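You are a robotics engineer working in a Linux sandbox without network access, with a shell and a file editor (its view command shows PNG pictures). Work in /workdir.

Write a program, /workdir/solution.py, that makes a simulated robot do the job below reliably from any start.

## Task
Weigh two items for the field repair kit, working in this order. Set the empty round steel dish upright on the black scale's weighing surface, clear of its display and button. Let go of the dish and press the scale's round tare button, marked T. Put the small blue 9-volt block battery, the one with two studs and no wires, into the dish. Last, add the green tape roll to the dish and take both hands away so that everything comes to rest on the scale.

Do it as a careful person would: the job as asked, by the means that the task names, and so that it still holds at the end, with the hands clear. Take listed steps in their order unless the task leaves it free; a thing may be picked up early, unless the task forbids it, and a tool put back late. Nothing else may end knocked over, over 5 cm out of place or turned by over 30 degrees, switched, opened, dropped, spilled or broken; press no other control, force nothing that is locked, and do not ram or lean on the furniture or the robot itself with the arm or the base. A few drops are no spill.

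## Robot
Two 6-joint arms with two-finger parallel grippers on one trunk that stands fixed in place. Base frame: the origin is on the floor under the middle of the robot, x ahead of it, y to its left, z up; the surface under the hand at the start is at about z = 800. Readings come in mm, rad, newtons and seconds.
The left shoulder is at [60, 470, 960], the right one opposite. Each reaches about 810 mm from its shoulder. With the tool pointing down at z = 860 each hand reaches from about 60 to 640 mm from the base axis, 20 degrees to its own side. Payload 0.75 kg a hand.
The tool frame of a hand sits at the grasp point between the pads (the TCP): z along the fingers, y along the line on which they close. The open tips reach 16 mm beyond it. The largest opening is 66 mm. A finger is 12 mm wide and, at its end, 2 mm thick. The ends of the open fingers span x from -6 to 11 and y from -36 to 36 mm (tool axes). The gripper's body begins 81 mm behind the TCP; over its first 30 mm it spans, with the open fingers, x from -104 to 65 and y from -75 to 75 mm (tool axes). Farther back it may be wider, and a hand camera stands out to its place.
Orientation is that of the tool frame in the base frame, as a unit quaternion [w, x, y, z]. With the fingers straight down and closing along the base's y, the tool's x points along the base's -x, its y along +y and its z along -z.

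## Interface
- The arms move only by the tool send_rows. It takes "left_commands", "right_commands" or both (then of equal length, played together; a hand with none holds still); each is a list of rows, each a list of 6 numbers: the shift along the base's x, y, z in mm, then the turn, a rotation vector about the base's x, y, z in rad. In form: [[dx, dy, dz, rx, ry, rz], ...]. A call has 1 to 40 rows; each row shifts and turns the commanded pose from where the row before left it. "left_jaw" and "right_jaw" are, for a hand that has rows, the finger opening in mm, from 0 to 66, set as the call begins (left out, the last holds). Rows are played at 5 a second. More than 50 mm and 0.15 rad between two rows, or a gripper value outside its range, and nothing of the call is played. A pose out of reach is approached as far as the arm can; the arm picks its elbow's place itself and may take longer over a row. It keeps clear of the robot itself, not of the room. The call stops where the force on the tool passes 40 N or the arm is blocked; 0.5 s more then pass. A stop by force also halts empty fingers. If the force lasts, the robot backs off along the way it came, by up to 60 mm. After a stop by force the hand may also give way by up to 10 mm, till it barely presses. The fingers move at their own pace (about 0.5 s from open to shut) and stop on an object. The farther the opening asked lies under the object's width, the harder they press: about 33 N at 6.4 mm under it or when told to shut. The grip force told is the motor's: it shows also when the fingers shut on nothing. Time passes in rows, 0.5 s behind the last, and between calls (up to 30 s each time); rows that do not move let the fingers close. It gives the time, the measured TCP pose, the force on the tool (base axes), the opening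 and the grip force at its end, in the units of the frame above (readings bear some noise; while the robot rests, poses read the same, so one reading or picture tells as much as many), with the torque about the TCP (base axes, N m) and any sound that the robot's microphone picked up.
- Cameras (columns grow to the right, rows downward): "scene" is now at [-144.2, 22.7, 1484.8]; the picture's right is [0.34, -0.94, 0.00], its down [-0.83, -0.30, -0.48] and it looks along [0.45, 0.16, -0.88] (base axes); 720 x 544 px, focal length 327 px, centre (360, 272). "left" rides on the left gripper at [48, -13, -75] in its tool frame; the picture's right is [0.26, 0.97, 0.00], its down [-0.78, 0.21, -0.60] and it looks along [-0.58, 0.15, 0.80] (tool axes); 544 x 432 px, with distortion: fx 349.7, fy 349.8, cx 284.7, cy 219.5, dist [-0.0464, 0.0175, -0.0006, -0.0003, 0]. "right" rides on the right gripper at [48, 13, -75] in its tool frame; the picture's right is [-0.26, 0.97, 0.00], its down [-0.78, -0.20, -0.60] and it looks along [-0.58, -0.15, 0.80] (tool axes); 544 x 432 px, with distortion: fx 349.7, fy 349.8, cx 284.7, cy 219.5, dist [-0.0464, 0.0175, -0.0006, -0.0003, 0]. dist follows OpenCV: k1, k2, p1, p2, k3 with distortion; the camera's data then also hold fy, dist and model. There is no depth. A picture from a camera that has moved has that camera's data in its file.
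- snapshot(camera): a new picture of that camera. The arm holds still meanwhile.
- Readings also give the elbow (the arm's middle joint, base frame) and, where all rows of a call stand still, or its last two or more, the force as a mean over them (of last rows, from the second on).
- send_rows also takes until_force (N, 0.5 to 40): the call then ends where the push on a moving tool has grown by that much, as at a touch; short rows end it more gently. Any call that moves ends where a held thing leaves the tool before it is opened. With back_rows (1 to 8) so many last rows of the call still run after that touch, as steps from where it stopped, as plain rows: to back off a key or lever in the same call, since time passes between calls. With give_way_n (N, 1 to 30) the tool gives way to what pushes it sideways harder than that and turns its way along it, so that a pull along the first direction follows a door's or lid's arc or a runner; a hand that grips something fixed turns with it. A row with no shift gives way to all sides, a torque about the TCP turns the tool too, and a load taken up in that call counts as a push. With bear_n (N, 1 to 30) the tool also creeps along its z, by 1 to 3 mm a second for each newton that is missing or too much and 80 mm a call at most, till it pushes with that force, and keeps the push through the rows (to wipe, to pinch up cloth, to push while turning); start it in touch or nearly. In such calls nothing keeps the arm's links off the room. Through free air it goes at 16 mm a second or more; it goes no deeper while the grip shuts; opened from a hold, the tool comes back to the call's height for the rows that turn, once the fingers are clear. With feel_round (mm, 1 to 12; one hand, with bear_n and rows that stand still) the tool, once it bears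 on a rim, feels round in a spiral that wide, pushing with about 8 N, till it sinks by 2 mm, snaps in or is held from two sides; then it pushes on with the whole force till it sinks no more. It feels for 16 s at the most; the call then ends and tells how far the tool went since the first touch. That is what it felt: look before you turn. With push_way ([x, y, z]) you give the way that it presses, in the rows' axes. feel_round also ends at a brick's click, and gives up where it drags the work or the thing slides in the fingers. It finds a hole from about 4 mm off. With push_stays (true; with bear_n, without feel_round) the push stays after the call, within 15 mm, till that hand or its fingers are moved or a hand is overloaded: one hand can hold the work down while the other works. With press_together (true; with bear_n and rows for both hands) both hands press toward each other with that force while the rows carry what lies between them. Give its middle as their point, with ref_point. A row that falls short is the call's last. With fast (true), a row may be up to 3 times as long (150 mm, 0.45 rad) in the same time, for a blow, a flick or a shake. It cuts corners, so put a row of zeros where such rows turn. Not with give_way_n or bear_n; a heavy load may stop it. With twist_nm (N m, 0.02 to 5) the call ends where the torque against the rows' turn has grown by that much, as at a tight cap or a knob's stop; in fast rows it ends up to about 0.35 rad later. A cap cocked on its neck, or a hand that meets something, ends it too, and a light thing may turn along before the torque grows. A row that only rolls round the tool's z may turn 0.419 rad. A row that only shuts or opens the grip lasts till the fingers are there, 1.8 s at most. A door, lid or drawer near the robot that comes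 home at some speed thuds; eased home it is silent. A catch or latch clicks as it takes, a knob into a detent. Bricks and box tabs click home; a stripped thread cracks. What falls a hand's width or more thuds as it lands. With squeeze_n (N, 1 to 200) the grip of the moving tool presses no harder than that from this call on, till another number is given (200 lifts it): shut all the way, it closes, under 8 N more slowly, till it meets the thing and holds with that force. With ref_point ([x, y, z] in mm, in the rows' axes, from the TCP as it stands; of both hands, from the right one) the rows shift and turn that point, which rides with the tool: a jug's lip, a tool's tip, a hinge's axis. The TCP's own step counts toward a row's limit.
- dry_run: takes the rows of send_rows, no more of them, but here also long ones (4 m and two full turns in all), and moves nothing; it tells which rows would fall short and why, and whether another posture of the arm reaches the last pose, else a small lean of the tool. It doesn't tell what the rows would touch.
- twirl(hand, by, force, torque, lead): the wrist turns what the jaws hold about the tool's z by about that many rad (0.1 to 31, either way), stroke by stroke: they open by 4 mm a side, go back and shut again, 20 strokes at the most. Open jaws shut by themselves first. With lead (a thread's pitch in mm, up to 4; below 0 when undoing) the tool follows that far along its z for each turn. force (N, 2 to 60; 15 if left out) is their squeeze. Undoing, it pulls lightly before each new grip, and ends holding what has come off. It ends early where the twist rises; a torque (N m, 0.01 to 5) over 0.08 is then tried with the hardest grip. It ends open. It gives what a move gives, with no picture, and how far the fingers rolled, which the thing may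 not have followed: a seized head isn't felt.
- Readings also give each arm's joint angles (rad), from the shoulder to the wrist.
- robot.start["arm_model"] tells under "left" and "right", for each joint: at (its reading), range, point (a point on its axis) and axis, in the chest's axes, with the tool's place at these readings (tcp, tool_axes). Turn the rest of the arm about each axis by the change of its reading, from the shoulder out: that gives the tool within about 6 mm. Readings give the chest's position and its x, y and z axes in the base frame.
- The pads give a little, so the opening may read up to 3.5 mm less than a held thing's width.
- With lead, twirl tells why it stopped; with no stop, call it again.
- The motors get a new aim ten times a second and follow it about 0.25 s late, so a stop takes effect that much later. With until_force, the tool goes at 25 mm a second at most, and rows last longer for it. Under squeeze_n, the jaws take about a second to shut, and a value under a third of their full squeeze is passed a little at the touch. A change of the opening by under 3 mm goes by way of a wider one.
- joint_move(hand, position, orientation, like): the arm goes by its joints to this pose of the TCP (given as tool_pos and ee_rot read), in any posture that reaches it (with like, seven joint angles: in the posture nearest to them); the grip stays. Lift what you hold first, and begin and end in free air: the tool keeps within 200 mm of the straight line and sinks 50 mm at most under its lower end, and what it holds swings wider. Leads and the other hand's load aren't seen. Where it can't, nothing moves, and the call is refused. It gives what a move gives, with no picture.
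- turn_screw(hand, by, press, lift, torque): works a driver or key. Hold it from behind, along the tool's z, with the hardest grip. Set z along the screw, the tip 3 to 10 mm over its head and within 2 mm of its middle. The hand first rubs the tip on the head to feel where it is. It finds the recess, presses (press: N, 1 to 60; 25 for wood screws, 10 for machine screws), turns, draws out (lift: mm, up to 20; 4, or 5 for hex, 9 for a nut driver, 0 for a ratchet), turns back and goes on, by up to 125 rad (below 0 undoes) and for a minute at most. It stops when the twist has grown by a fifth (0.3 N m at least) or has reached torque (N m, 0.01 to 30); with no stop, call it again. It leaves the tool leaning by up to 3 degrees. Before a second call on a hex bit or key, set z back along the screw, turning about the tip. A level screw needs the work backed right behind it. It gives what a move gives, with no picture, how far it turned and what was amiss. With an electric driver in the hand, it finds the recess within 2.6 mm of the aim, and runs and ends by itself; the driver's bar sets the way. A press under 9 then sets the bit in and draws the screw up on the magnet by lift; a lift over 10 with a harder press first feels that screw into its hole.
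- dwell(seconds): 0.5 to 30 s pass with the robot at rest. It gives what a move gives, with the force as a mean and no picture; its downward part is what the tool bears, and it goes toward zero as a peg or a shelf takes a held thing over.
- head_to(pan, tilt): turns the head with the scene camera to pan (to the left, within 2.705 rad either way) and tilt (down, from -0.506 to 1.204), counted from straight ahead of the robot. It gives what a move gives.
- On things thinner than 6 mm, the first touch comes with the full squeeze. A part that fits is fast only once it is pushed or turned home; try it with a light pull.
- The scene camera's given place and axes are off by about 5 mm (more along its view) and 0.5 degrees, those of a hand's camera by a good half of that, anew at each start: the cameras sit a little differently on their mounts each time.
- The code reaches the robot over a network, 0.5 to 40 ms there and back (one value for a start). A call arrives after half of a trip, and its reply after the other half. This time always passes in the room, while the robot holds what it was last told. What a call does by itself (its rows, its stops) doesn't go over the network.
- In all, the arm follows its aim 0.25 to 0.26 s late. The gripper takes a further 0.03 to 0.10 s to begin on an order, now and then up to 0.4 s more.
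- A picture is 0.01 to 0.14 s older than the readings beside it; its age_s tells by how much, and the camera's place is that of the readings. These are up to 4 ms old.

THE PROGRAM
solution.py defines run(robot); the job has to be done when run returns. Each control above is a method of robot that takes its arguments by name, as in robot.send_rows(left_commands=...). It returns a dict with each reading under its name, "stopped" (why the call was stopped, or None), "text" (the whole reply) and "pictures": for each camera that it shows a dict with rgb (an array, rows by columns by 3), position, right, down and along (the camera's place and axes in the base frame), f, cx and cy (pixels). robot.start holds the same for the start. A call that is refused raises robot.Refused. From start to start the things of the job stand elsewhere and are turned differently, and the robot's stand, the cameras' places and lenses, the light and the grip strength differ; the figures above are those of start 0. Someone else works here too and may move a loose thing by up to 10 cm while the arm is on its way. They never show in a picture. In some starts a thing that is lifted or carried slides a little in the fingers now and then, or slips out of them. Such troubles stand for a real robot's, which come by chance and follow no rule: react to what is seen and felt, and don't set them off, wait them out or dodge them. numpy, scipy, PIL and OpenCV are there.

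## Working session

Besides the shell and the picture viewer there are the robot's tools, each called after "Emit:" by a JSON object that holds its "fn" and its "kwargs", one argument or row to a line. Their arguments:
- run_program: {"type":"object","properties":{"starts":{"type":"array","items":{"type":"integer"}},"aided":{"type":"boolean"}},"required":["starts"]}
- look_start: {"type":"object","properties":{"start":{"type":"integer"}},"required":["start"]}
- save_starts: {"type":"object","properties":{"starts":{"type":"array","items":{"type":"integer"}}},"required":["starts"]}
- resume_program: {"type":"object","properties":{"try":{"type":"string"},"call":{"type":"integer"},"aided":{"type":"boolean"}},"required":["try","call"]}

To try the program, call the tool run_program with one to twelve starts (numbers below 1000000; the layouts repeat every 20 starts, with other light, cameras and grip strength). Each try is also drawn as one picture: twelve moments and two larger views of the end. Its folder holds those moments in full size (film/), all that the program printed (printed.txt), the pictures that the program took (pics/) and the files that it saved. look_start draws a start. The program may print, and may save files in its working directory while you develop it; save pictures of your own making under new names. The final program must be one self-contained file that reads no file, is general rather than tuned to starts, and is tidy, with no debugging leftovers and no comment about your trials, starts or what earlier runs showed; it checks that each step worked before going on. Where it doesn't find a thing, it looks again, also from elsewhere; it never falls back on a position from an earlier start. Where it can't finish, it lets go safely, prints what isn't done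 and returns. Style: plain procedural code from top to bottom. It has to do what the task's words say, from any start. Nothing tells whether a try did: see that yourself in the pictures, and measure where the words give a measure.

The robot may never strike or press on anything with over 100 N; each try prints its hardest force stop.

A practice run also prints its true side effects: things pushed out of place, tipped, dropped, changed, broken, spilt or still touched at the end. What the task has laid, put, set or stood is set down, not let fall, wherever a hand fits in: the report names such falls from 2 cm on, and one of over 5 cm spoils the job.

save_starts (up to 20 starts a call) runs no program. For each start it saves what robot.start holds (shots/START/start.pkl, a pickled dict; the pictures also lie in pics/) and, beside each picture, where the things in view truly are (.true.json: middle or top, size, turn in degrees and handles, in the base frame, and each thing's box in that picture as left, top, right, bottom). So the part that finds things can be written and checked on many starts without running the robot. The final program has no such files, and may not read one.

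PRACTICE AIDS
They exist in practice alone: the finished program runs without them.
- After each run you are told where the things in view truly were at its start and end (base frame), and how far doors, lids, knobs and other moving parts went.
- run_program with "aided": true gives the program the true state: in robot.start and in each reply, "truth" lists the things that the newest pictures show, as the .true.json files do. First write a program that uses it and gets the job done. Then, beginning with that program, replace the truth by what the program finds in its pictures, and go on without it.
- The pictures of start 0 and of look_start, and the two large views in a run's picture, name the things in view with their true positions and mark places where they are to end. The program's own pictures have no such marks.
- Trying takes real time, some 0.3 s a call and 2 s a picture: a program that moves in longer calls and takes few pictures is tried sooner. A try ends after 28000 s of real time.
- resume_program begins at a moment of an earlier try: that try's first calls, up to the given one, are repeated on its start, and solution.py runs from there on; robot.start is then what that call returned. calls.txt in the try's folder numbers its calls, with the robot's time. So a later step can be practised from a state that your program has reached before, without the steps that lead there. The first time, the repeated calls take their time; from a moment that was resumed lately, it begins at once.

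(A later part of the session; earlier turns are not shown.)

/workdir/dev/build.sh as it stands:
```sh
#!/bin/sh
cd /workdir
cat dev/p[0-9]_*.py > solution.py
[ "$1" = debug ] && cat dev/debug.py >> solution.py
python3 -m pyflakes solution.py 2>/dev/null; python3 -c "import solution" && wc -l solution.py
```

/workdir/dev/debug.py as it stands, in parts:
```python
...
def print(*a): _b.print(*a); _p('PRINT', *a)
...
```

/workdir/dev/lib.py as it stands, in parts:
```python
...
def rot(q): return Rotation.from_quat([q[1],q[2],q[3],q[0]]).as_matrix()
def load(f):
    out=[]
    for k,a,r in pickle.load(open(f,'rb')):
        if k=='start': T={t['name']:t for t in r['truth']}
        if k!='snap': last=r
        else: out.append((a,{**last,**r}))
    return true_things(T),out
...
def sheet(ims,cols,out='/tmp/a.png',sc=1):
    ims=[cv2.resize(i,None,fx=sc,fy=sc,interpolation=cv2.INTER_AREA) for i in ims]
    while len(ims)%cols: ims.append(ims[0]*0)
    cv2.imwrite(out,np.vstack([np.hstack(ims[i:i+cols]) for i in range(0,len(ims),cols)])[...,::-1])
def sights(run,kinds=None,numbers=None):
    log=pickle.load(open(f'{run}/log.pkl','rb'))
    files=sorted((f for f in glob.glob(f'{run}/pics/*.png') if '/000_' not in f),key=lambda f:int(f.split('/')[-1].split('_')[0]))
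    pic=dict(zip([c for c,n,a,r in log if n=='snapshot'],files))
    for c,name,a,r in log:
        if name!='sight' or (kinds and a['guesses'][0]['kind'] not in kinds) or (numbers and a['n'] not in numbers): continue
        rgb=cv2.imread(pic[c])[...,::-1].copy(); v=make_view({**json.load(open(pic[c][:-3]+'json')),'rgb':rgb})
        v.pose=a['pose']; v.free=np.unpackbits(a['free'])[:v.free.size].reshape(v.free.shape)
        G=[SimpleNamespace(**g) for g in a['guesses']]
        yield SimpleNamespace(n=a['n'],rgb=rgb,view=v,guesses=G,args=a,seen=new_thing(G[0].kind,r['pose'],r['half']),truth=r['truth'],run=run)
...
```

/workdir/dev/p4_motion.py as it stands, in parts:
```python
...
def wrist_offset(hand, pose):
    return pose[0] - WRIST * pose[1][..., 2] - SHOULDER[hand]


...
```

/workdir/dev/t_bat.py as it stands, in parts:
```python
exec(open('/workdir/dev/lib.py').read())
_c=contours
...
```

Emit:
{"fn": "run_program", "kwargs": {
  "starts": [200,201,202,203,204,205,206,207,208,209],
  "aided": false
}}

```text
start 200: the program ran to its end; ended at 425 s after 290 calls; force stops 0; side effects: none; picture: runs/023_start200/film.png
truly, at the start (base frame, mm): parts dish middle [390.0, 131.0, 821.0], turned 83.0 degrees; parts scale pan top [398.0, -100.0, 818.0], turned -90.0 degrees; parts scale tare button middle [294.0, -155.0, 819.0], slid to -0.0 (shut 0.0, open 2.0); block battery middle [377.0, 374.0, 824.0], turned 22.0 degrees; insulating tape middle [388.0, 293.0, 809.0], turned 179.0 degrees; parts scale middle [380.0, -100.0, 809.0], turned -90.0 degrees; clear balance plug middle [666.0, 126.0, 848.0], turned -151.0 degrees; red battery plug middle [658.0, -9.0, 846.0], turned 162.0 degrees; black sleeved pack cable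 middle [654.0, 87.0, 834.0]; red balance lead middle [671.0, 100.0, 845.0]; LED strip offcut middle [644.0, 88.0, 804.0]; black pack lead middle [674.0, 47.0, 851.0]; purple battery pack middle [669.0, 54.0, 843.0], turned -88.0 degrees; red pack lead middle [675.0, 47.0, 852.0]; axle carrier middle [676.0, 57.0, 823.0], turned -89.0 degrees
truly, at the end (base frame, mm): parts dish middle [399.0, -102.0, 839.0], turned 133.0 degrees; parts scale pan top [398.0, -100.0, 818.0], turned -90.0 degrees; parts scale tare button middle [294.0, -155.0, 819.0], slid to -0.0 (shut 0.0, open 2.0); block battery middle [418.0, -69.0, 856.0], turned -30.0 degrees; insulating tape middle [380.0, -101.0, 841.0], turned 164.0 degrees; bare spare frame middle [585.0, -554.0, 801.0], turned -70.0 degrees; bare spare frame middle [584.0, -680.0, 801.0], turned -20.0 degrees; flux brush middle [580.0, 650.0, 805.0], turned -10.0 degrees; purple pasted board middle [565.0, 765.0, 806.0], turned -98.0 degrees; yellow spare pack middle [670.0, -415.0, 808.0], turned 0.0 degrees
truly, parts that move: parts scale tare button slides from 0 (shut) to 2 (open) mm: -0 at the start, -0 to 2 on the way, -0 at the end

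start 201: the program ran to its end; ended at 425 s after 281 calls; force stops 0; side effects: none; picture: runs/023_start201/film.png
truly, at the start (base frame, mm): parts dish middle [311.0, 55.0, 821.0], turned -143.0 degrees; parts scale pan top [398.0, -150.0, 818.0], turned -90.0 degrees; parts scale tare button middle [294.0, -205.0, 819.0], slid to -0.0 (shut 0.0, open 2.0); block battery middle [348.0, 205.0, 824.0], turned -93.0 degrees; insulating tape middle [377.0, 345.0, 809.0], turned 44.0 degrees; parts scale middle [380.0, -150.0, 809.0], turned -90.0 degrees; red battery plug middle [658.0, -59.0, 846.0], turned 162.0 degrees; black pack lead middle [674.0, -2.0, 851.0]; red pack lead middle [675.0, -2.0, 852.0]; purple battery pack middle [669.0, 5.0, 843.0], turned -88.0 degrees; black sleeved pack cable middle [654.0, 38.0, 834.0]; LED strip offcut middle [644.0, 38.0, 804.0]; axle carrier middle [676.0, 7.0, 823.0], turned -89.0 degrees; red balance lead middle [671.0, 50.0, 845.0]; clear balance plug middle [666.0, 76.0, 848.0], turned -151.0 degrees; sleeved voltage regulator middle [695.0, 5.0, 840.0], turned -90.0 degrees
truly, at the end (base frame, mm): parts dish middle [397.0, -153.0, 839.0], turned 164.0 degrees; parts scale pan top [398.0, -150.0, 818.0], turned -90.0 degrees; parts scale tare button middle [294.0, -205.0, 819.0], slid to -0.0 (shut 0.0, open 2.0); block battery middle [369.0, -172.0, 856.0], turned -150.0 degrees; insulating tape middle [422.0, -140.0, 841.0], turned -1.0 degrees; bare spare frame middle [585.0, -604.0, 801.0], turned -70.0 degrees; flux brush middle [579.0, 600.0, 805.0], turned -10.0 degrees; purple pasted board middle [565.0, 715.0, 806.0], turned -98.0 degrees; bare spare frame middle [584.0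, -730.0, 801.0], turned -20.0 degrees; yellow spare pack middle [670.0, -465.0, 808.0], turned 0.0 degrees
truly, parts that move: parts scale tare button slides from 0 (shut) to 2 (open) mm: -0 at the start, -0 to 2 on the way, -0 at the end
Trying again, as the dish is not where it was.

start 202: the program ran to its end; ended at 362 s after 241 calls; force stops 1, the hardest at 40 N; side effects: none; picture: runs/023_start202/film.png
truly, at the start (base frame, mm): parts dish middle [480.0, 94.0, 821.0], turned -67.0 degrees; parts scale pan top [448.0, -150.0, 818.0], turned -90.0 degrees; parts scale tare button middle [344.0, -205.0, 819.0], slid to -0.0 (shut 0.0, open 2.0); block battery middle [385.0, 300.0, 824.0], turned 96.0 degrees; insulating tape middle [528.0, 245.0, 809.0], turned -100.0 degrees; parts scale middle [430.0, -150.0, 809.0], turned -90.0 degrees; red battery plug middle [708.0, -59.0, 846.0], turned 162.0 degrees; purple battery pack middle [719.0, 4.0, 843.0], turned -88.0 degrees; black pack lead middle [724.0, -3.0, 851.0]; black sleeved pack cable middle [704.0, 37.0, 834.0]; red pack lead middle [725.0, -3.0, 852.0]; LED strip offcut middle [694.0, 38.0, 804.0]; axle carrier middle [726.0, 7.0, 823.0], turned -89.0 degrees; red balance lead middle [721.0, 50.0, 845.0]; clear balance plug middle [716.0, 76.0, 848.0], turned -151.0 degrees; sleeved voltage regulator middle [745.0, 5.0, 840.0], turned -90.0 degrees
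truly, at the end (base frame, mm): parts dish middle [449.0, -147.0, 839.0], turned -44.0 degrees; parts scale pan top [448.0, -150.0, 818.0], turned -90.0 degrees; parts scale tare button middle [344.0, -205.0, 819.0], slid to -0.0 (shut 0.0, open 2.0); block battery middle [416.0, -163.0, 856.0], turned 31.0 degrees; insulating tape middle [464.0, -135.0, 841.0], turned -143.0 degrees; bare spare frame middle [635.0, -604.0, 801.0], turned -70.0 degrees; flux brush middle [630.0, 600.0, 805.0], turned -10.0 degrees; purple pasted board middle [615.0, 715.0, 806.0], turned -98.0 degrees; bare spare frame middle [634.0, -730.0, 801.0], turned -20.0 degrees
truly, parts that move: parts scale tare button slides from 0 (shut) to 2 (open) mm: -0 at the start, -0 to 2 on the way, -0 at the end
Trying again, as stopped in row 1 (right hand): the force on the tool passed its limit at 40 N (the readings are from after the stop); the commanded pose is now the measured one.

start 203: the program ran to its end; ended at 336 s after 209 calls; force stops 0; side effects: none; picture: runs/023_start203/film.png
truly, at the start (base frame, mm): parts dish middle [405.0, 147.0, 821.0], turned 74.0 degrees; parts scale pan top [398.0, -50.0, 818.0], turned -90.0 degrees; parts scale tare button middle [294.0, -105.0, 819.0], slid to -0.0 (shut 0.0, open 2.0); block battery middle [325.0, 417.0, 824.0], turned 27.0 degrees; insulating tape middle [409.0, 370.0, 809.0], turned 105.0 degrees; parts scale middle [380.0, -50.0, 809.0], turned -90.0 degrees; red battery plug middle [658.0, 41.0, 846.0], turned 162.0 degrees; black pack lead middle [674.0, 97.0, 851.0]; purple battery pack middle [669.0, 104.0, 843.0], turned -88.0 degrees; red pack lead middle [675.0, 97.0, 852.0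]; black sleeved pack cable middle [654.0, 137.0, 834.0]; clear balance plug middle [666.0, 176.0, 848.0], turned -151.0 degrees; LED strip offcut middle [644.0, 138.0, 804.0]; axle carrier middle [676.0, 107.0, 823.0], turned -89.0 degrees
truly, at the end (base frame, mm): parts dish middle [398.0, -51.0, 839.0], turned 101.0 degrees; parts scale pan top [398.0, -50.0, 818.0], turned -90.0 degrees; parts scale tare button middle [294.0, -105.0, 819.0], slid to -0.0 (shut 0.0, open 2.0); block battery middle [380.0, -18.0, 856.0], turned -58.0 degrees; insulating tape middle [411.0, -71.0, 841.0], turned 45.0 degrees; bare spare frame middle [585.0, -504.0, 801.0], turned -70.0 degrees; bare spare frame middle [584.0, -630.0, 801.0], turned -20.0 degrees; flux brush middle [580.0, 700.0, 805.0], turned -10.0 degrees
truly, parts that move: parts scale tare button slides from 0 (shut) to 2 (open) mm: -0 at the start, -0 to 1.5 on the way, -0 at the end

start 204: the program ran to its end; ended at 332 s after 231 calls; force stops 0; side effects: none; picture: runs/023_start204/film.png
truly, at the start (base frame, mm): parts dish middle [287.0, 84.0, 821.0], turned -93.0 degrees; parts scale pan top [398.0, -150.0, 818.0], turned -90.0 degrees; parts scale tare button middle [294.0, -205.0, 819.0], slid to -0.0 (shut 0.0, open 2.0); block battery middle [372.0, 213.0, 824.0], turned -163.0 degrees; insulating tape middle [413.0, 311.0, 809.0], turned 74.0 degrees; parts scale middle [380.0, -150.0, 809.0], turned -90.0 degrees; red battery plug middle [658.0, -59.0, 846.0], turned 162.0 degrees; black pack lead middle [674.0, -2.0, 851.0]; red pack lead middle [675.0, -2.0, 852.0]; purple battery pack middle [669.0, 5.0, 843.0], turned -88.0 degrees; black sleeved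 pack cable middle [654.0, 38.0, 834.0]; LED strip offcut middle [644.0, 38.0, 804.0]; axle carrier middle [676.0, 7.0, 823.0], turned -89.0 degrees; red balance lead middle [671.0, 50.0, 845.0]; clear balance plug middle [666.0, 76.0, 848.0], turned -151.0 degrees; sleeved voltage regulator middle [695.0, 5.0, 840.0], turned -90.0 degrees
truly, at the end (base frame, mm): parts dish middle [399.0, -152.0, 839.0], turned -75.0 degrees; parts scale pan top [398.0, -150.0, 818.0], turned -90.0 degrees; parts scale tare button middle [294.0, -205.0, 819.0], slid to -0.0 (shut 0.0, open 2.0); block battery middle [372.0, -172.0, 856.0], turned 29.0 degrees; insulating tape middle [425.0, -144.0, 841.0], turned 28.0 degrees; bare spare frame middle [585.0, -604.0, 801.0], turned -70.0 degrees; flux brush middle [579.0, 600.0, 805.0], turned -10.0 degrees; purple pasted board middle [565.0, 715.0, 806.0], turned -98.0 degrees; bare spare frame middle [584.0, -730.0, 801.0], turned -20.0 degrees; yellow spare pack middle [670.0, -465.0, 808.0], turned 0.0 degrees; blue heat-proof board middle [575.0, 780.0, 802.0], turned -90.0 degrees
truly, parts that move: parts scale tare button slides from 0 (shut) to 2 (open) mm: -0 at the start, -0 to 2 on the way, -0 at the end

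start 205: the program ran to its end; ended at 343 s after 230 calls; force stops 0; side effects: none; picture: runs/023_start205/film.png
truly, at the start (base frame, mm): parts dish middle [351.0, 44.0, 821.0], turned -15.0 degrees; parts scale pan top [398.0, -150.0, 818.0], turned -90.0 degrees; parts scale tare button middle [294.0, -205.0, 819.0], slid to -0.0 (shut 0.0, open 2.0); block battery middle [354.0, 343.0, 824.0], turned 56.0 degrees; insulating tape middle [435.0, 253.0, 809.0], turned -72.0 degrees; parts scale middle [380.0, -150.0, 809.0], turned -90.0 degrees; red battery plug middle [658.0, -59.0, 846.0], turned 162.0 degrees; black pack lead middle [674.0, -3.0, 851.0]; red pack lead middle [675.0, -3.0, 852.0]; purple battery pack middle [669.0, 4.0, 843.0], turned -88.0 degrees; black sleeved pack cable middle [654.0, 37.0, 834.0]; LED strip offcut middle [644.0, 38.0, 804.0]; axle carrier middle [676.0, 7.0, 823.0], turned -89.0 degrees; red balance lead middle [671.0, 50.0, 845.0]; clear balance plug middle [666.0, 76.0, 848.0], turned -151.0 degrees; black shrink sleeve middle [645.0, 480.0, 802.0], turned 10.0 degrees
truly, at the end (base frame, mm): parts dish middle [397.0, -150.0, 839.0], turned -67.0 degrees; parts scale pan top [398.0, -150.0, 818.0], turned -90.0 degrees; parts scale tare button middle [294.0, -205.0, 819.0], slid to -0.0 (shut 0.0, open 2.0); block battery middle [358.0, -167.0, 856.0], turned 31.0 degrees; insulating tape middle [405.0, -125.0, 841.0], turned -103.0 degrees; bare spare frame middle [585.0, -604.0, 801.0], turned -70.0 degrees; flux brush middle [580.0, 600.0, 805.0], turned -10.0 degrees; purple pasted board middle [565.0, 715.0, 806.0], turned -98.0 degrees; bare spare frame middle [584.0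, -730.0, 801.0], turned -20.0 degrees; blue heat-proof board middle [575.0, 780.0, 802.0], turned -90.0 degrees
truly, parts that move: parts scale tare button slides from 0 (shut) to 2 (open) mm: -0 at the start, -0 to 2 on the way, -0 at the end

start 206: the program ran to its end; ended at 351 s after 237 calls; force stops 0; side effects: none; picture: runs/023_start206/film.png
truly, at the start (base frame, mm): parts dish middle [428.0, 184.0, 821.0], turned 93.0 degrees; parts scale pan top [448.0, -50.0, 818.0], turned -90.0 degrees; parts scale tare button middle [344.0, -105.0, 819.0], slid to -0.0 (shut 0.0, open 2.0); block battery middle [314.0, 186.0, 824.0], turned -1.0 degrees; insulating tape middle [488.0, 409.0, 809.0], turned -59.0 degrees; parts scale middle [430.0, -50.0, 809.0], turned -90.0 degrees
truly, at the end (base frame, mm): parts dish middle [448.0, -52.0, 839.0], turned 119.0 degrees; parts scale pan top [448.0, -50.0, 818.0], turned -90.0 degrees; block battery middle [430.0, -22.0, 856.0], turned -60.0 degrees; insulating tape middle [448.0, -75.0, 841.0], turned -116.0 degrees; bare spare frame middle [635.0, -504.0, 801.0], turned -70.0 degrees; bare spare frame middle [634.0, -630.0, 801.0], turned -20.0 degrees; flux brush middle [630.0, 700.0, 805.0], turned -10.0 degrees
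truly, parts that move: parts scale tare button slides from 0 (shut) to 2 (open) mm: -0 at the start, -0 to 2 on the way, -0 at the end

start 207: the program ran to its end; ended at 392 s after 243 calls; force stops 0; side effects: none; picture: runs/023_start207/film.png
truly, at the start (base frame, mm): parts dish middle [380.0, 95.0, 821.0], turned -90.0 degrees; parts scale pan top [398.0, -100.0, 818.0], turned -90.0 degrees; parts scale tare button middle [294.0, -155.0, 819.0], slid to -0.0 (shut 0.0, open 2.0); block battery middle [256.0, 173.0, 824.0], turned -124.0 degrees; insulating tape middle [354.0, 254.0, 809.0], turned 92.0 degrees; parts scale middle [380.0, -100.0, 809.0], turned -90.0 degrees; red battery plug middle [658.0, -9.0, 846.0], turned 162.0 degrees; black pack lead middle [674.0, 47.0, 851.0]; red pack lead middle [675.0, 47.0, 852.0]; purple battery pack middle [669.0, 54.0, 843.0], turned -88.0 degrees; black sleeved pack cable middle [654.0, 87.0, 834.0]; axle carrier middle [676.0, 57.0, 823.0], turned -89.0 degrees; LED strip offcut middle [644.0, 88.0, 804.0]; red balance lead middle [671.0, 100.0, 845.0]; sleeved voltage regulator middle [695.0, 55.0, 840.0], turned -90.0 degrees; clear balance plug middle [666.0, 126.0, 848.0], turned -151.0 degrees
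truly, at the end (base frame, mm): parts dish middle [403.0, -99.0, 839.0], turned -174.0 degrees; parts scale pan top [398.0, -100.0, 818.0], turned -90.0 degrees; parts scale tare button middle [294.0, -155.0, 819.0], slid to -0.0 (shut 0.0, open 2.0); block battery middle [420.0, -65.0, 856.0], turned -119.0 degrees; insulating tape middle [402.0, -117.0, 841.0], turned -4.0 degrees; bare spare frame middle [585.0, -554.0, 801.0], turned -70.0 degrees; flux brush middle [580.0, 650.0, 805.0], turned -10.0 degrees; bare spare frame middle [584.0, -680.0, 801.0], turned -20.0 degrees; purple pasted board middle [565.0, 765.0, 806.0], turned -98.0 degrees; yellow spare pack middle [670.0, -415.0, 808.0], turned 0.0 degrees
truly, parts that move: parts scale tare button slides from 0 (shut) to 2 (open) mm: -0 at the start, -0 to 2 on the way, -0 at the end
Trying again, as the tape is not where it was.

start 208: the program ran to its end; ended at 330 s after 207 calls; force stops 0; side effects: none; picture: runs/023_start208/film.png
truly, at the start (base frame, mm): parts dish middle [400.0, 110.0, 821.0], turned 150.0 degrees; parts scale pan top [398.0, -100.0, 818.0], turned -90.0 degrees; parts scale tare button middle [294.0, -155.0, 819.0], slid to -0.0 (shut 0.0, open 2.0); block battery middle [420.0, 340.0, 824.0], turned -157.0 degrees; insulating tape middle [335.0, 290.0, 809.0], turned 44.0 degrees; parts scale middle [380.0, -100.0, 809.0], turned -90.0 degrees; red battery plug middle [658.0, -9.0, 846.0], turned 162.0 degrees; black pack lead middle [674.0, 48.0, 851.0]; red pack lead middle [675.0, 48.0, 852.0]; purple battery pack middle [669.0, 55.0, 843.0], turned -88.0 degrees; black sleeved pack cable middle [654.0, 88.0, 834.0]; LED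 strip offcut middle [644.0, 88.0, 804.0]; axle carrier middle [676.0, 57.0, 823.0], turned -89.0 degrees; red balance lead middle [671.0, 100.0, 845.0]; sleeved voltage regulator middle [695.0, 55.0, 840.0], turned -90.0 degrees; red power socket middle [720.0, 82.0, 828.0], turned 66.0 degrees
truly, at the end (base frame, mm): parts dish middle [396.0, -98.0, 839.0], turned 78.0 degrees; parts scale pan top [398.0, -100.0, 818.0], turned -90.0 degrees; parts scale tare button middle [294.0, -155.0, 819.0], slid to -0.0 (shut 0.0, open 2.0); block battery middle [413.0, -64.0, 856.0], turned 61.0 degrees; insulating tape middle [395.0, -119.0, 841.0], turned -47.0 degrees; bare spare frame middle [585.0, -554.0, 801.0], turned -70.0 degrees; flux brush middle [579.0, 650.0, 805.0], turned -10.0 degrees; bare spare frame middle [584.0, -680.0, 801.0], turned -20.0 degrees; purple pasted board middle [565.0, 765.0, 806.0], turned -98.0 degrees
truly, parts that move: parts scale tare button slides from 0 (shut) to 2 (open) mm: -0 at the start, -0 to 2 on the way, -0 at the end

start 209: the program ran to its end; ended at 281 s after 177 calls; force stops 0; side effects: none; picture: runs/023_start209/film.png
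truly, at the start (base frame, mm): parts dish middle [439.0, 149.0, 821.0], turned 104.0 degrees; parts scale pan top [398.0, -50.0, 818.0], turned -90.0 degrees; parts scale tare button middle [294.0, -105.0, 819.0], slid to -0.0 (shut 0.0, open 2.0); block battery middle [395.0, 275.0, 824.0], turned 41.0 degrees; insulating tape middle [375.0, 373.0, 809.0], turned -128.0 degrees; parts scale middle [380.0, -50.0, 809.0], turned -90.0 degrees; red battery plug middle [658.0, 41.0, 846.0], turned 162.0 degrees; M3 screw middle [565.0, 586.0, 803.0], turned -160.0 degrees; black pack lead middle [674.0, 98.0, 851.0]; red pack lead middle [675.0, 98.0, 852.0]; purple battery pack middle [669.0, 105.0, 843.0], turned -88.0 degrees; axle carrier middle [676.0, 107.0, 823.0], turned -89.0 degrees; LED strip offcut middle [644.0, 138.0, 804.0]; sleeved voltage regulator middle [695.0, 105.0, 840.0], turned -90.0 degrees; M3 screw middle [599.0, 609.0, 803.0], turned -50.0 degrees; black shrink sleeve middle [645.0, 580.0, 802.0], turned 10.0 degrees
truly, at the end (base frame, mm): parts dish middle [398.0, -52.0, 839.0], turned 126.0 degrees; parts scale pan top [398.0, -50.0, 818.0], turned -90.0 degrees; parts scale tare button middle [294.0, -105.0, 819.0], slid to -0.0 (shut 0.0, open 2.0); block battery middle [377.0, -20.0, 856.0], turned -59.0 degrees; insulating tape middle [393.0, -77.0, 841.0], turned -160.0 degrees; bare spare frame middle [585.0, -504.0, 801.0], turned -70.0 degrees; bare spare frame middle [584.0, -630.0, 801.0], turned -20.0 degrees; flux brush middle [579.0, 700.0, 805.0], turned -10.0 degrees
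truly, parts that move: parts scale tare button slides from 0 (shut) to 2 (open) mm: -0 at the start, -0 to 2 on the way, -0 at the end
```

```bash
cd /workdir; ls runs/023_start202; grep -n -i "stop\|force" runs/023_start202/calls.txt | head; head -5 runs/023_start202/calls.txt | cut -c1-250; cat > dev/displays.py <<'E'
import sys
exec(open('/workdir/dev/lib.py').read())
rows=[]
for d in sorted(glob.glob(f'/workdir/runs/{sys.argv[1]}*')):
    fs=sorted(glob.glob(d+'/pics/*.png'),key=lambda f:int(f.split('/')[-1].split('_')[0]))
    im=cv2.imread(fs[-1])[...,::-1].copy(); im=(255*(im/255.)**.7).astype(np.uint8)
    cv2.putText(im,d.split('_')[-1],(8,28),0,.9,(255,255,0),2); rows.append(im)
sheet(rows,4,sc=.72)
E
python3 dev/displays.py 023
```

```text
calls.txt
film
film.png
pics
printed.txt
solution.py
1 2.6 s send_rows
2 2.6 s snapshot
3 6.2 s send_rows
4 6.2 s snapshot
5 7.5 s head_to
```

View /tmp/a.png

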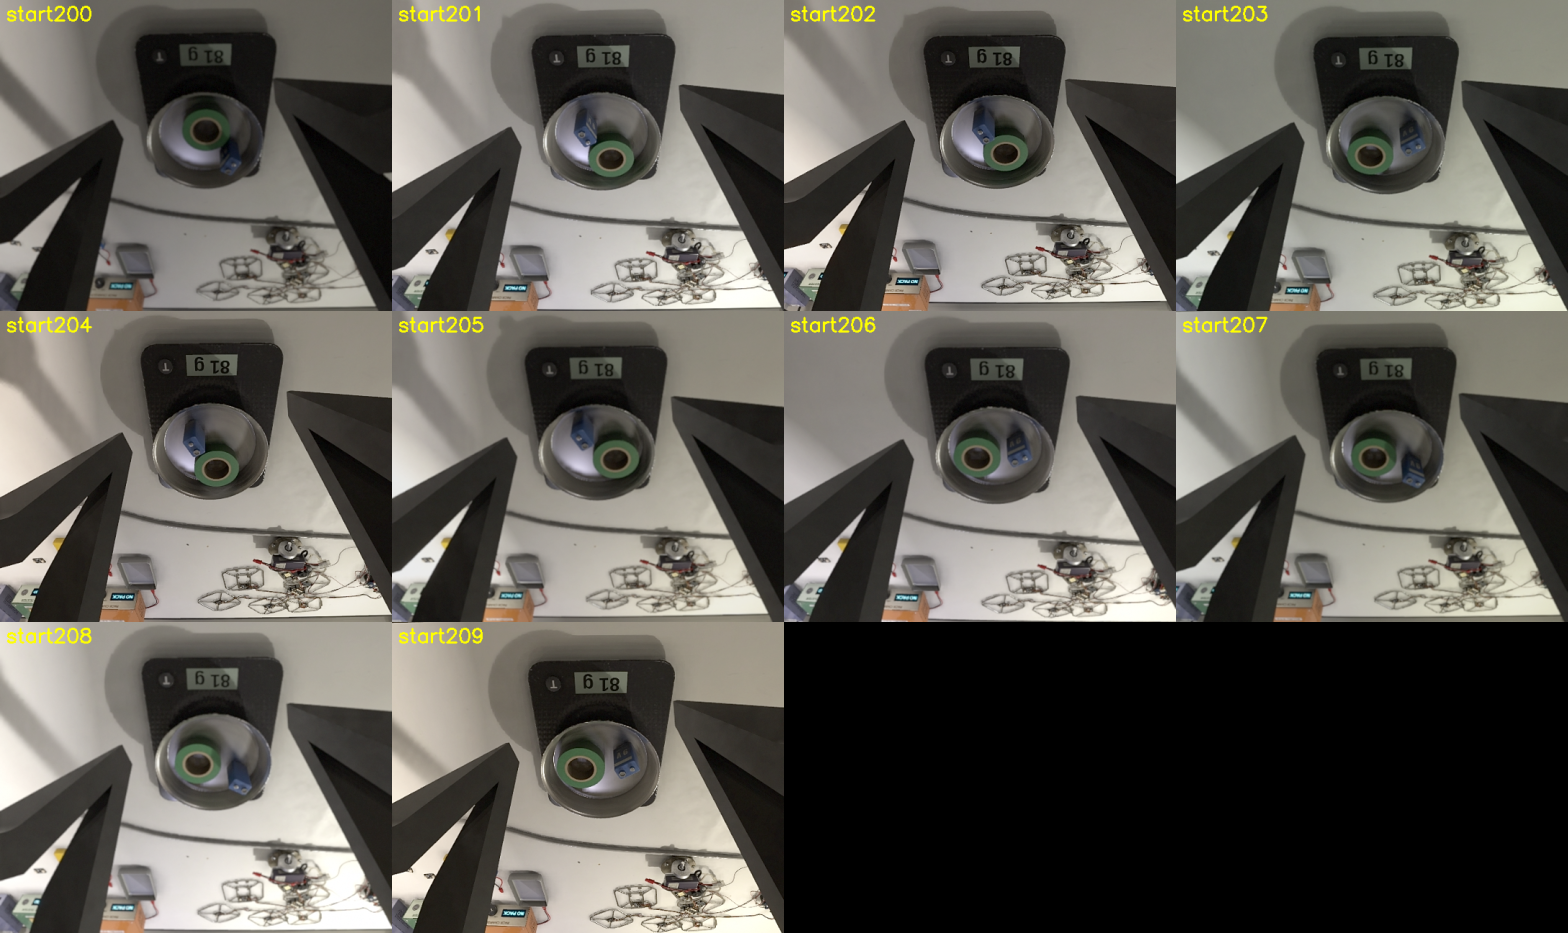

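```bash
cd /workdir; cp solution.py dev/old/solution_023.py; awk '{printf "%s:%s%s ", $1,$2,($4=="send_rows"?"":substr($4,1,2))}' runs/023_start202/calls.txt; echo; ls runs/023_start202/pics/*.png | sed 's/.*\///; s/.png//' | tr '\n' ' '; dev/build.sh debug
```

```text
1:2.6 2:2.6sn 3:6.2 4:6.2sn 5:7.5he 6:7.5sn 7:23.4 8:23.4sn 9:26.7 10:26.7sn 11:28.4 12:29.9 13:30.6 14:31.3 15:31.3sn 16:32.3 17:33.1 18:33.8 19:35.0 20:35.7 21:36.4 22:37.1 23:37.8 24:39.5 25:40.6 26:42.0 27:42.9 28:43.6 29:44.6 30:45.7 31:45.7sn 32:45.8sn 33:47.3 34:48.0 35:48.8 36:50.9 37:53.0 38:55.4 39:56.5 40:57.2 41:61.3 42:62.2 43:64.6 44:65.6he 45:65.6sn 46:72.8 47:72.8sn 48:75.9 49:75.9sn 50:77.7 51:79.2 52:79.9 53:80.6 54:80.6sn 55:81.5 56:82.6 57:83.3 58:84.8 59:86.0 60:87.1 61:88.0 62:88.9 63:89.8 64:89.8sn 65:93.5 66:94.4 67:95.1 68:95.8 69:96.6 70:96.6sn 71:97.8 72:98.5 73:100.6 74:102.7 75:105.1 76:106.0 77:106.8 78:109.8 79:111.2 80:112.3he 81:112.3sn 82:118.9 83:118.9sn 84:121.8 85:122.7 86:122.7sn 87:124.7 88:126.0 89:128.2 90:129.4 91:130.1 92:132.8 93:134.5 94:135.5he 95:135.5sn 96:142.1 97:142.1sn 98:146.8 99:151.0 100:151.0sn 101:154.8 102:154.8sn 103:158.5 104:159.8 105:160.7 106:160.7sn 107:161.6 108:161.6sn 109:162.5 110:163.6 111:164.3 112:165.1 113:165.9 114:166.6 115:167.3 116:168.8 117:169.9 118:170.7 119:170.7sn 120:173.3 121:174.1 122:174.2sn 123:176.9 124:176.9sn 125:177.8 126:178.7 127:180.8 128:182.9 129:184.4 130:185.5 131:186.2 132:190.0 133:191.5 134:192.5he 135:192.5sn 136:200.5 137:200.5sn 138:206.1 139:206.1sn 140:208.2 141:209.7 142:210.4 143:211.1 144:211.1sn 145:211.9 146:213.2 147:213.9 148:215.4 149:216.5 150:217.6 151:218.5 152:219.9 153:219.9sn 154:223.8 155:224.6 156:224.6sn 157:226.5 158:227.6 159:228.3 160:230.4 161:232.5 162:234.9 163:235.8 164:236.5 165:239.6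 166:241.1 167:242.1he 168:242.1sn 169:249.3 170:249.3sn 171:256.0 172:260.1 173:260.1sn 174:263.9 175:263.9sn 176:266.6 177:268.1 178:268.8 179:269.5 180:269.5sn 181:270.4 182:271.3 183:272.1 184:273.6 185:274.7 186:275.8 187:276.6 188:276.6sn 189:279.0 190:279.9 191:280.0sn 192:282.4 193:283.1 194:283.1sn 195:284.4 196:286.5 197:288.6 198:290.1 199:291.2 200:291.9 201:295.8 202:297.3 203:298.3he 204:298.3sn 205:305.7 206:305.7sn 207:310.6 208:310.6sn 209:313.3 210:314.8 211:315.7 212:315.7sn 213:316.7 214:317.6 215:318.3 216:319.0 217:319.8 218:320.5 219:322.0 220:323.1 221:324.3 222:326.1 223:326.8 224:327.5 225:327.5sn 226:330.6 227:330.6sn 228:332.9 229:334.2 230:336.3 231:338.4 232:340.8 233:341.7 234:342.4 235:345.6 236:347.1 237:348.1he 238:348.1sn 239:354.7 240:354.7sn 241:361.9 
000_left 000_right 000_scene 002_left 005_right 007_scene 010_right 012_right 018_right 037_right 038_right 054_scene 057_right 059_right 065_right 076_right 084_right 098_scene 101_right 104_right 115_scene 117_right 121_left 124_left 128_left 130_left 142_left 146_left 148_left 160_scene 162_right 165_right 170_right 180_right 183_right 196_scene 198_right 202_left 204_left 210_left 218_left 221_left 224_left 235_scene 237_right 239_right 244_right 257_right 259_right 271_scene 273_right 1254 solution.py
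```

Emit:
{"fn": "run_program", "kwargs": {
  "starts": [202],
  "aided": true
}}

```text
start 202: the program ran to its end; ended at 311 s after 208 calls; force stops 0; side effects: none; picture: runs/024_start202/film.png
truly, at the start (base frame, mm): parts dish middle [480.0, 94.0, 821.0], turned -67.0 degrees; parts scale pan top [448.0, -150.0, 818.0], turned -90.0 degrees; parts scale tare button middle [344.0, -205.0, 819.0], slid to -0.0 (shut 0.0, open 2.0); block battery middle [385.0, 300.0, 824.0], turned 96.0 degrees; insulating tape middle [528.0, 245.0, 809.0], turned -100.0 degrees; parts scale middle [430.0, -150.0, 809.0], turned -90.0 degrees; red battery plug middle [708.0, -59.0, 846.0], turned 162.0 degrees; purple battery pack middle [719.0, 4.0, 843.0], turned -88.0 degrees; black pack lead middle [724.0, -3.0, 851.0]; black sleeved pack cable middle [704.0, 37.0, 834.0]; red pack lead middle [725.0, -3.0, 852.0]; LED strip offcut middle [694.0, 38.0, 804.0]; axle carrier middle [726.0, 7.0, 823.0], turned -89.0 degrees; red balance lead middle [721.0, 50.0, 845.0]; clear balance plug middle [716.0, 76.0, 848.0], turned -151.0 degrees; sleeved voltage regulator middle [745.0, 5.0, 840.0], turned -90.0 degrees
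truly, at the end (base frame, mm): parts dish middle [447.0, -150.0, 839.0], turned -4.0 degrees; parts scale pan top [448.0, -150.0, 818.0], turned -90.0 degrees; parts scale tare button middle [344.0, -205.0, 819.0], slid to -0.0 (shut 0.0, open 2.0); block battery middle [418.0, -166.0, 856.0], turned 30.0 degrees; insulating tape middle [469.0, -135.0, 841.0], turned -148.0 degrees; bare spare frame middle [635.0, -604.0, 801.0], turned -70.0 degrees; flux brush middle [630.0, 600.0, 805.0], turned -10.0 degrees; purple pasted board middle [615.0, 715.0, 806.0], turned -98.0 degrees; bare spare frame middle [634.0, -730.0, 801.0], turned -20.0 degrees
truly, parts that move: parts scale tare button slides from 0 (shut) to 2 (open) mm: -0 at the start, -0 to 2 on the way, -0 at the end
END calls 208 cpu 62
```

```bash
cd /workdir; cat > solution.py <<'E'
def run(robot):
    s = robot.start
    print({k: s[k] for k in ("time_s", "right_tool_pos", "right_force", "right_gripper_width", "right_elbow", "stopped")})
    print([(t["name"], t["centre"], t["tilt"]) for t in s.get("truth", []) if "dish" in t["name"]])
    r = robot.dwell(seconds=1)
    print(r["right_tool_pos"], r["right_force"])
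E
```

```text
(no output)
```

Emit:
{"fn": "resume_program", "kwargs": {
  "try": "023_start202",
  "call": 28,
  "aided": true
}}

```text
start 202: the program ran to its end; ended at 45 s after 1 calls; force stops 0; side effects: dish is still touched; picture: runs/025_start202/film.png
truly, at the start (base frame, mm): parts dish middle [480.0, 94.0, 821.0], turned -67.0 degrees; parts scale pan top [448.0, -150.0, 818.0], turned -90.0 degrees; parts scale tare button middle [344.0, -205.0, 819.0], slid to -0.0 (shut 0.0, open 2.0); block battery middle [385.0, 300.0, 824.0], turned 96.0 degrees; insulating tape middle [528.0, 245.0, 809.0], turned -100.0 degrees; parts scale middle [430.0, -150.0, 809.0], turned -90.0 degrees; red battery plug middle [708.0, -59.0, 846.0], turned 162.0 degrees; purple battery pack middle [719.0, 4.0, 843.0], turned -88.0 degrees; black pack lead middle [724.0, -3.0, 851.0]; black sleeved pack cable middle [704.0, 37.0, 834.0]; red pack lead middle [725.0, -3.0, 852.0]; LED strip offcut middle [694.0, 38.0, 804.0]; axle carrier middle [726.0, 7.0, 823.0], turned -89.0 degrees; red balance lead middle [721.0, 50.0, 845.0]; clear balance plug middle [716.0, 76.0, 848.0], turned -151.0 degrees; sleeved voltage regulator middle [745.0, 5.0, 840.0], turned -90.0 degrees
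truly, at the end (base frame, mm): parts dish middle [484.0, 94.0, 855.0], turned -68.0 degrees; parts scale pan top [448.0, -150.0, 818.0], turned -90.0 degrees; parts scale tare button middle [344.0, -205.0, 819.0], slid to -0.0 (shut 0.0, open 2.0); block battery middle [385.0, 300.0, 824.0], turned 96.0 degrees; insulating tape middle [528.0, 245.0, 809.0], turned -100.0 degrees; parts scale middle [430.0, -150.0, 809.0], turned -90.0 degrees; LED strip offcut middle [694.0, 38.0, 804.0]; purple battery pack middle [719.0, 4.0, 843.0], turned -88.0 degrees; clear balance plug middle [716.0, 76.0, 848.0], turned -151.0 degrees; red battery plug middle [708.0, -59.0, 846.0], turned 162.0 degrees; slip ring frame middle [792.0, 57.0, 814.0], turned -90.0 degrees; brown logic power wire middle [787.0, 166.0, 802.0]; motor driver board middle [786.0, 227.0, 804.0], turned -12.0 degrees; yellow sensor wire middle [846.0, 57.0, 813.0]; black sensor wire middle [848.0, 59.0, 813.0]; red encoder power wire middle [788.0, 253.0, 814.0]
truly, parts that move: parts scale tare button slides from 0 (shut) to 2 (open) mm: -0 at the start, -0 to -0 on the way, -0 at the end
{'time_s': 43.6, 'right_tool_pos': [468.1, 29.9, 868.6], 'right_force': [22.0, 27.8, -4.3], 'right_gripper_width': 2.9, 'right_elbow': [228.3, -250.6, 1085.7], 'stopped': None}
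[('parts dish', [484.0, 94.0, 855.0], 3)]
[468.0, 29.9, 868.7] [20.4, 26.3, -3.3]
```

```bash
cd /workdir; cp dev/old/solution_023.py solution.py; awk '/^PICK dish/{p=1} /^LET_GO/{if(p)exit} p{print}' runs/024_start202/debug.txt | grep "^  #" | cut -c1-150
```

```text
  #9 t24.3 r n8 d[ 47.7 240.6 -88.3] got[ 48.8 243.8 -90.3] p[360.6, 96.7, 962.4] F[-10.7, -26.1, -5.8] w66.1 g0.0   
  #11 t25.9 r n4 d[ 85.2 -63.8 -55.7] got[ 83.  -62.9 -50.4] p[443.6, 33.8, 912.0] F[2.3, 3.9, 5.7] w66.1 g0.1   
  #12 t27.4 r n4 d[0. 0. 0.] got[-0.5 -0.6 -2.8] p[443.1, 33.2, 909.2] F[-9.7, -11.1, -0.5] w40.0 g0.0 {'right_jaw': 40.0}  
  #13 t28.5 r n2 d[  2.7  -0.3 -37.5] got[  0.7  -1.1 -39.7] p[443.8, 32.1, 869.5] F[6.2, 7.1, 4.5] w40.0 g0.1   
  #15 t29.5 r n1 d[ 1.4  1.2 -2.8] got[ 1.3  0.  -3.2] p[445.1, 32.1, 866.3] F[-8.3, -10.7, 1.8] w40.0 g0.1   
  #16 t30.6 r n3 d[  0.1   1.2 -23.8] got[  3.    4.3 -20.6] p[448.1, 36.4, 845.7] F[-1.4, -0.5, 4.4] w40.0 g0.0   
  #17 t31.3 r n1 d[-2.9 -3.1 -3.2] got[ -3.6  -5.4 -15.1] p[444.5, 31.0, 830.6] F[10.3, 12.8, 1.6] w40.0 g0.0   
  #18 t32.2 r n2 d[ 0.7  2.3 11.9] got[0.1 0.  6.8] p[444.6, 31.0, 837.4] F[-9.6, -12.5, -3.9] w40.0 g0.0   
  #19 t33.1 r n1 d[0.6 2.3 5.1] got[ 1.3  1.8 -1.9] p[445.9, 32.8, 835.5] F[13.5, 16.4, -3.5] w40.0 g0.0   
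  #20 t33.8 r n1 d[-0.7  0.5  7. ] got[-1.6 -0.9  1.7] p[444.3, 31.9, 837.2] F[-1.9, -2.4, -7.9] w40.0 g0.0   
  #21 t35.4 r n4 d[0. 0. 0.] got[1.1 0.6 2.5] p[445.4, 32.5, 839.7] F[-0.1, -1.4, -0.3] w3.6 g33.3 {'right_jaw': 0.0}  
  #22 t36.5 r n3 d[ 0.  0. 22.] got[-2.7 -1.7  7.8] p[442.7, 30.8, 847.5] F[0.3, 0.1, -11.7] w3.5 g32.9   
  #23 t37.4 r n2 d[ 2.7  1.7 14.2] got[ 2.7  3.  11.7] p[445.4, 33.8, 859.2] F[4.3, 3.6, -12.0] w3.6 g32.8   
  #24 t38.3 r n2 d[ 0.   0.  24.4] got[ 1.1  0.7 23.8] p[446.5, 34.5, 883.0] F[1.0, 1.1, -11.8] w3.6 g32.4   
  #26 t42.2 r n16 d[  36.8 -241.9    0.6] got[  36.9 -240.    21.4] p[483.4, -205.5, 904.4] F[4.6, 2.6, -8.7] w3.6 g33.0   
  #27 t43.3 r n2 d[ -0.1  -1.9 -20.8] got[  1.5  -1.3 -21. ] p[484.9, -206.8, 883.4] F[20.9, 8.7, -5.3] w3.6 g32.5   
  #29 t44.5 r n3 d[ -1.6  -0.6 -16.3] got[ -1.1  -0.8 -10.6] p[483.8, -207.6, 872.8] F[16.1, 6.4, -5.0] w3.6 g32.7   
  #30 t45.2 r n1 d[-0.5  0.2 -5.7] got[-0.4  0.2 -1.1] p[483.4, -207.4, 871.7] F[11.3, 3.9, -1.2] w3.6 g32.8   
  #31 t45.9 r n1 d[-0.1  0.  -4.6] got[-1.5  0.   0.1] p[481.9, -207.4, 871.8] F[-7.6, -3.0, -3.2] w3.6 g33.2   
  #32 t46.7 r n1 d[ 1.4  0.  -4.7] got[ 0.2  0.2 -1.3] p[482.1, -207.2, 870.5] F[-17.6, -7.4, -2.7] w3.6 g33.3   
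  #33 t47.4 r n1 d[ 1.2 -0.2 -3.4] got[ 2.   0.1 -2.5] p[484.1, -207.1, 868.0] F[-17.8, -8.4, -2.8] w3.6 g33.2   
```

```bash
cd /workdir; python3 - <<'E'
exec(open('/workdir/dev/lib.py').read())
rows=[]
for d in sorted(glob.glob('runs/019*')+glob.glob('runs/02[0124]*')+glob.glob('runs/01[01]*')):
    try: log=pickle.load(open(d+'/log.pkl','rb'))
    except Exception as e: continue
    for c,n,a,r in log:
        if n!='send_rows': continue
        h='left' if 'left_commands' in a else 'right'
        pose=(np.array(r[h+'_tool_pos']),rot(r[h+'_ee_rot']))
        rows.append((np.linalg.norm(wrist_offset(h,pose)),np.linalg.norm(r[h+'_force']),r[h+'_grip_force']>10 and r[h+'_gripper_width']>1.5,r[h+'_joint angles'][3],d[5:],c))
A=np.array([r[:4] for r in rows],float)
for lo in range(500,610,10):
    m=(A[:,0]>=lo)&(A[:,0]<lo+10)
    if m.any(): print(lo,m.sum(),'held',int(A[m,2].sum()),'F50/90/max',np.percentile(A[m,1],[50,90,100]).round(),'elbow',A[m,3].mean().round(2))
for r in sorted(rows,key=lambda r:-r[1])[:12]: print(np.round(r[:2]),r[2:])
E
python3 - <<'E'
import json
for k in ('037_right','038_right'): print(json.load(open(f'/workdir/runs/023_start202/pics/{k}.json'))['position'])
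E
```

```text
500 392 held 182 F50/90/max [11. 20. 26.] elbow 1.37
510 517 held 216 F50/90/max [ 9. 19. 27.] elbow 1.3
520 449 held 208 F50/90/max [ 9. 20. 28.] elbow 1.24
530 398 held 157 F50/90/max [ 9. 21. 26.] elbow 1.17
540 343 held 129 F50/90/max [ 9. 24. 30.] elbow 1.1
550 251 held 109 F50/90/max [10. 25. 31.] elbow 1.02
560 216 held 78 F50/90/max [11. 26. 33.] elbow 0.93
570 176 held 66 F50/90/max [14. 30. 37.] elbow 0.84
580 152 held 15 F50/90/max [26. 30. 37.] elbow 0.71
590 17 held 11 F50/90/max [12. 31. 37.] elbow 0.63
[592.  37.] (True, 0.618, '011_start16', 179)
[585.  37.] (True, 0.723, '021_start9', 245)
[574.  37.] (True, 0.848, '019_start22', 27)
[587.  37.] (True, 0.698, '021_start3', 227)
[578.  37.] (True, 0.805, '019_start66', 164)
[588.  36.] (False, 0.688, '019_start22', 12)
[584.  35.] (True, 0.735, '011_start17', 165)
[578.  35.] (True, 0.805, '010_start6', 166)
[587.  35.] (False, 0.709, '019_start22', 13)
[571.  35.] (True, 0.878, '010_start12', 185)
[573.  34.] (True, 0.857, '022_start13', 223)
[576.  34.] (False, 0.827, '019_start22', 14)
[405.2, 37.9, 934.4]
[405.2, 37.9, 934.4]
```

```bash
cd /workdir; dev/build.sh; md5sum solution.py
```

```text
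1172 solution.py
cd6462be248e9f02d0a2900ff0583fd4  solution.py
```

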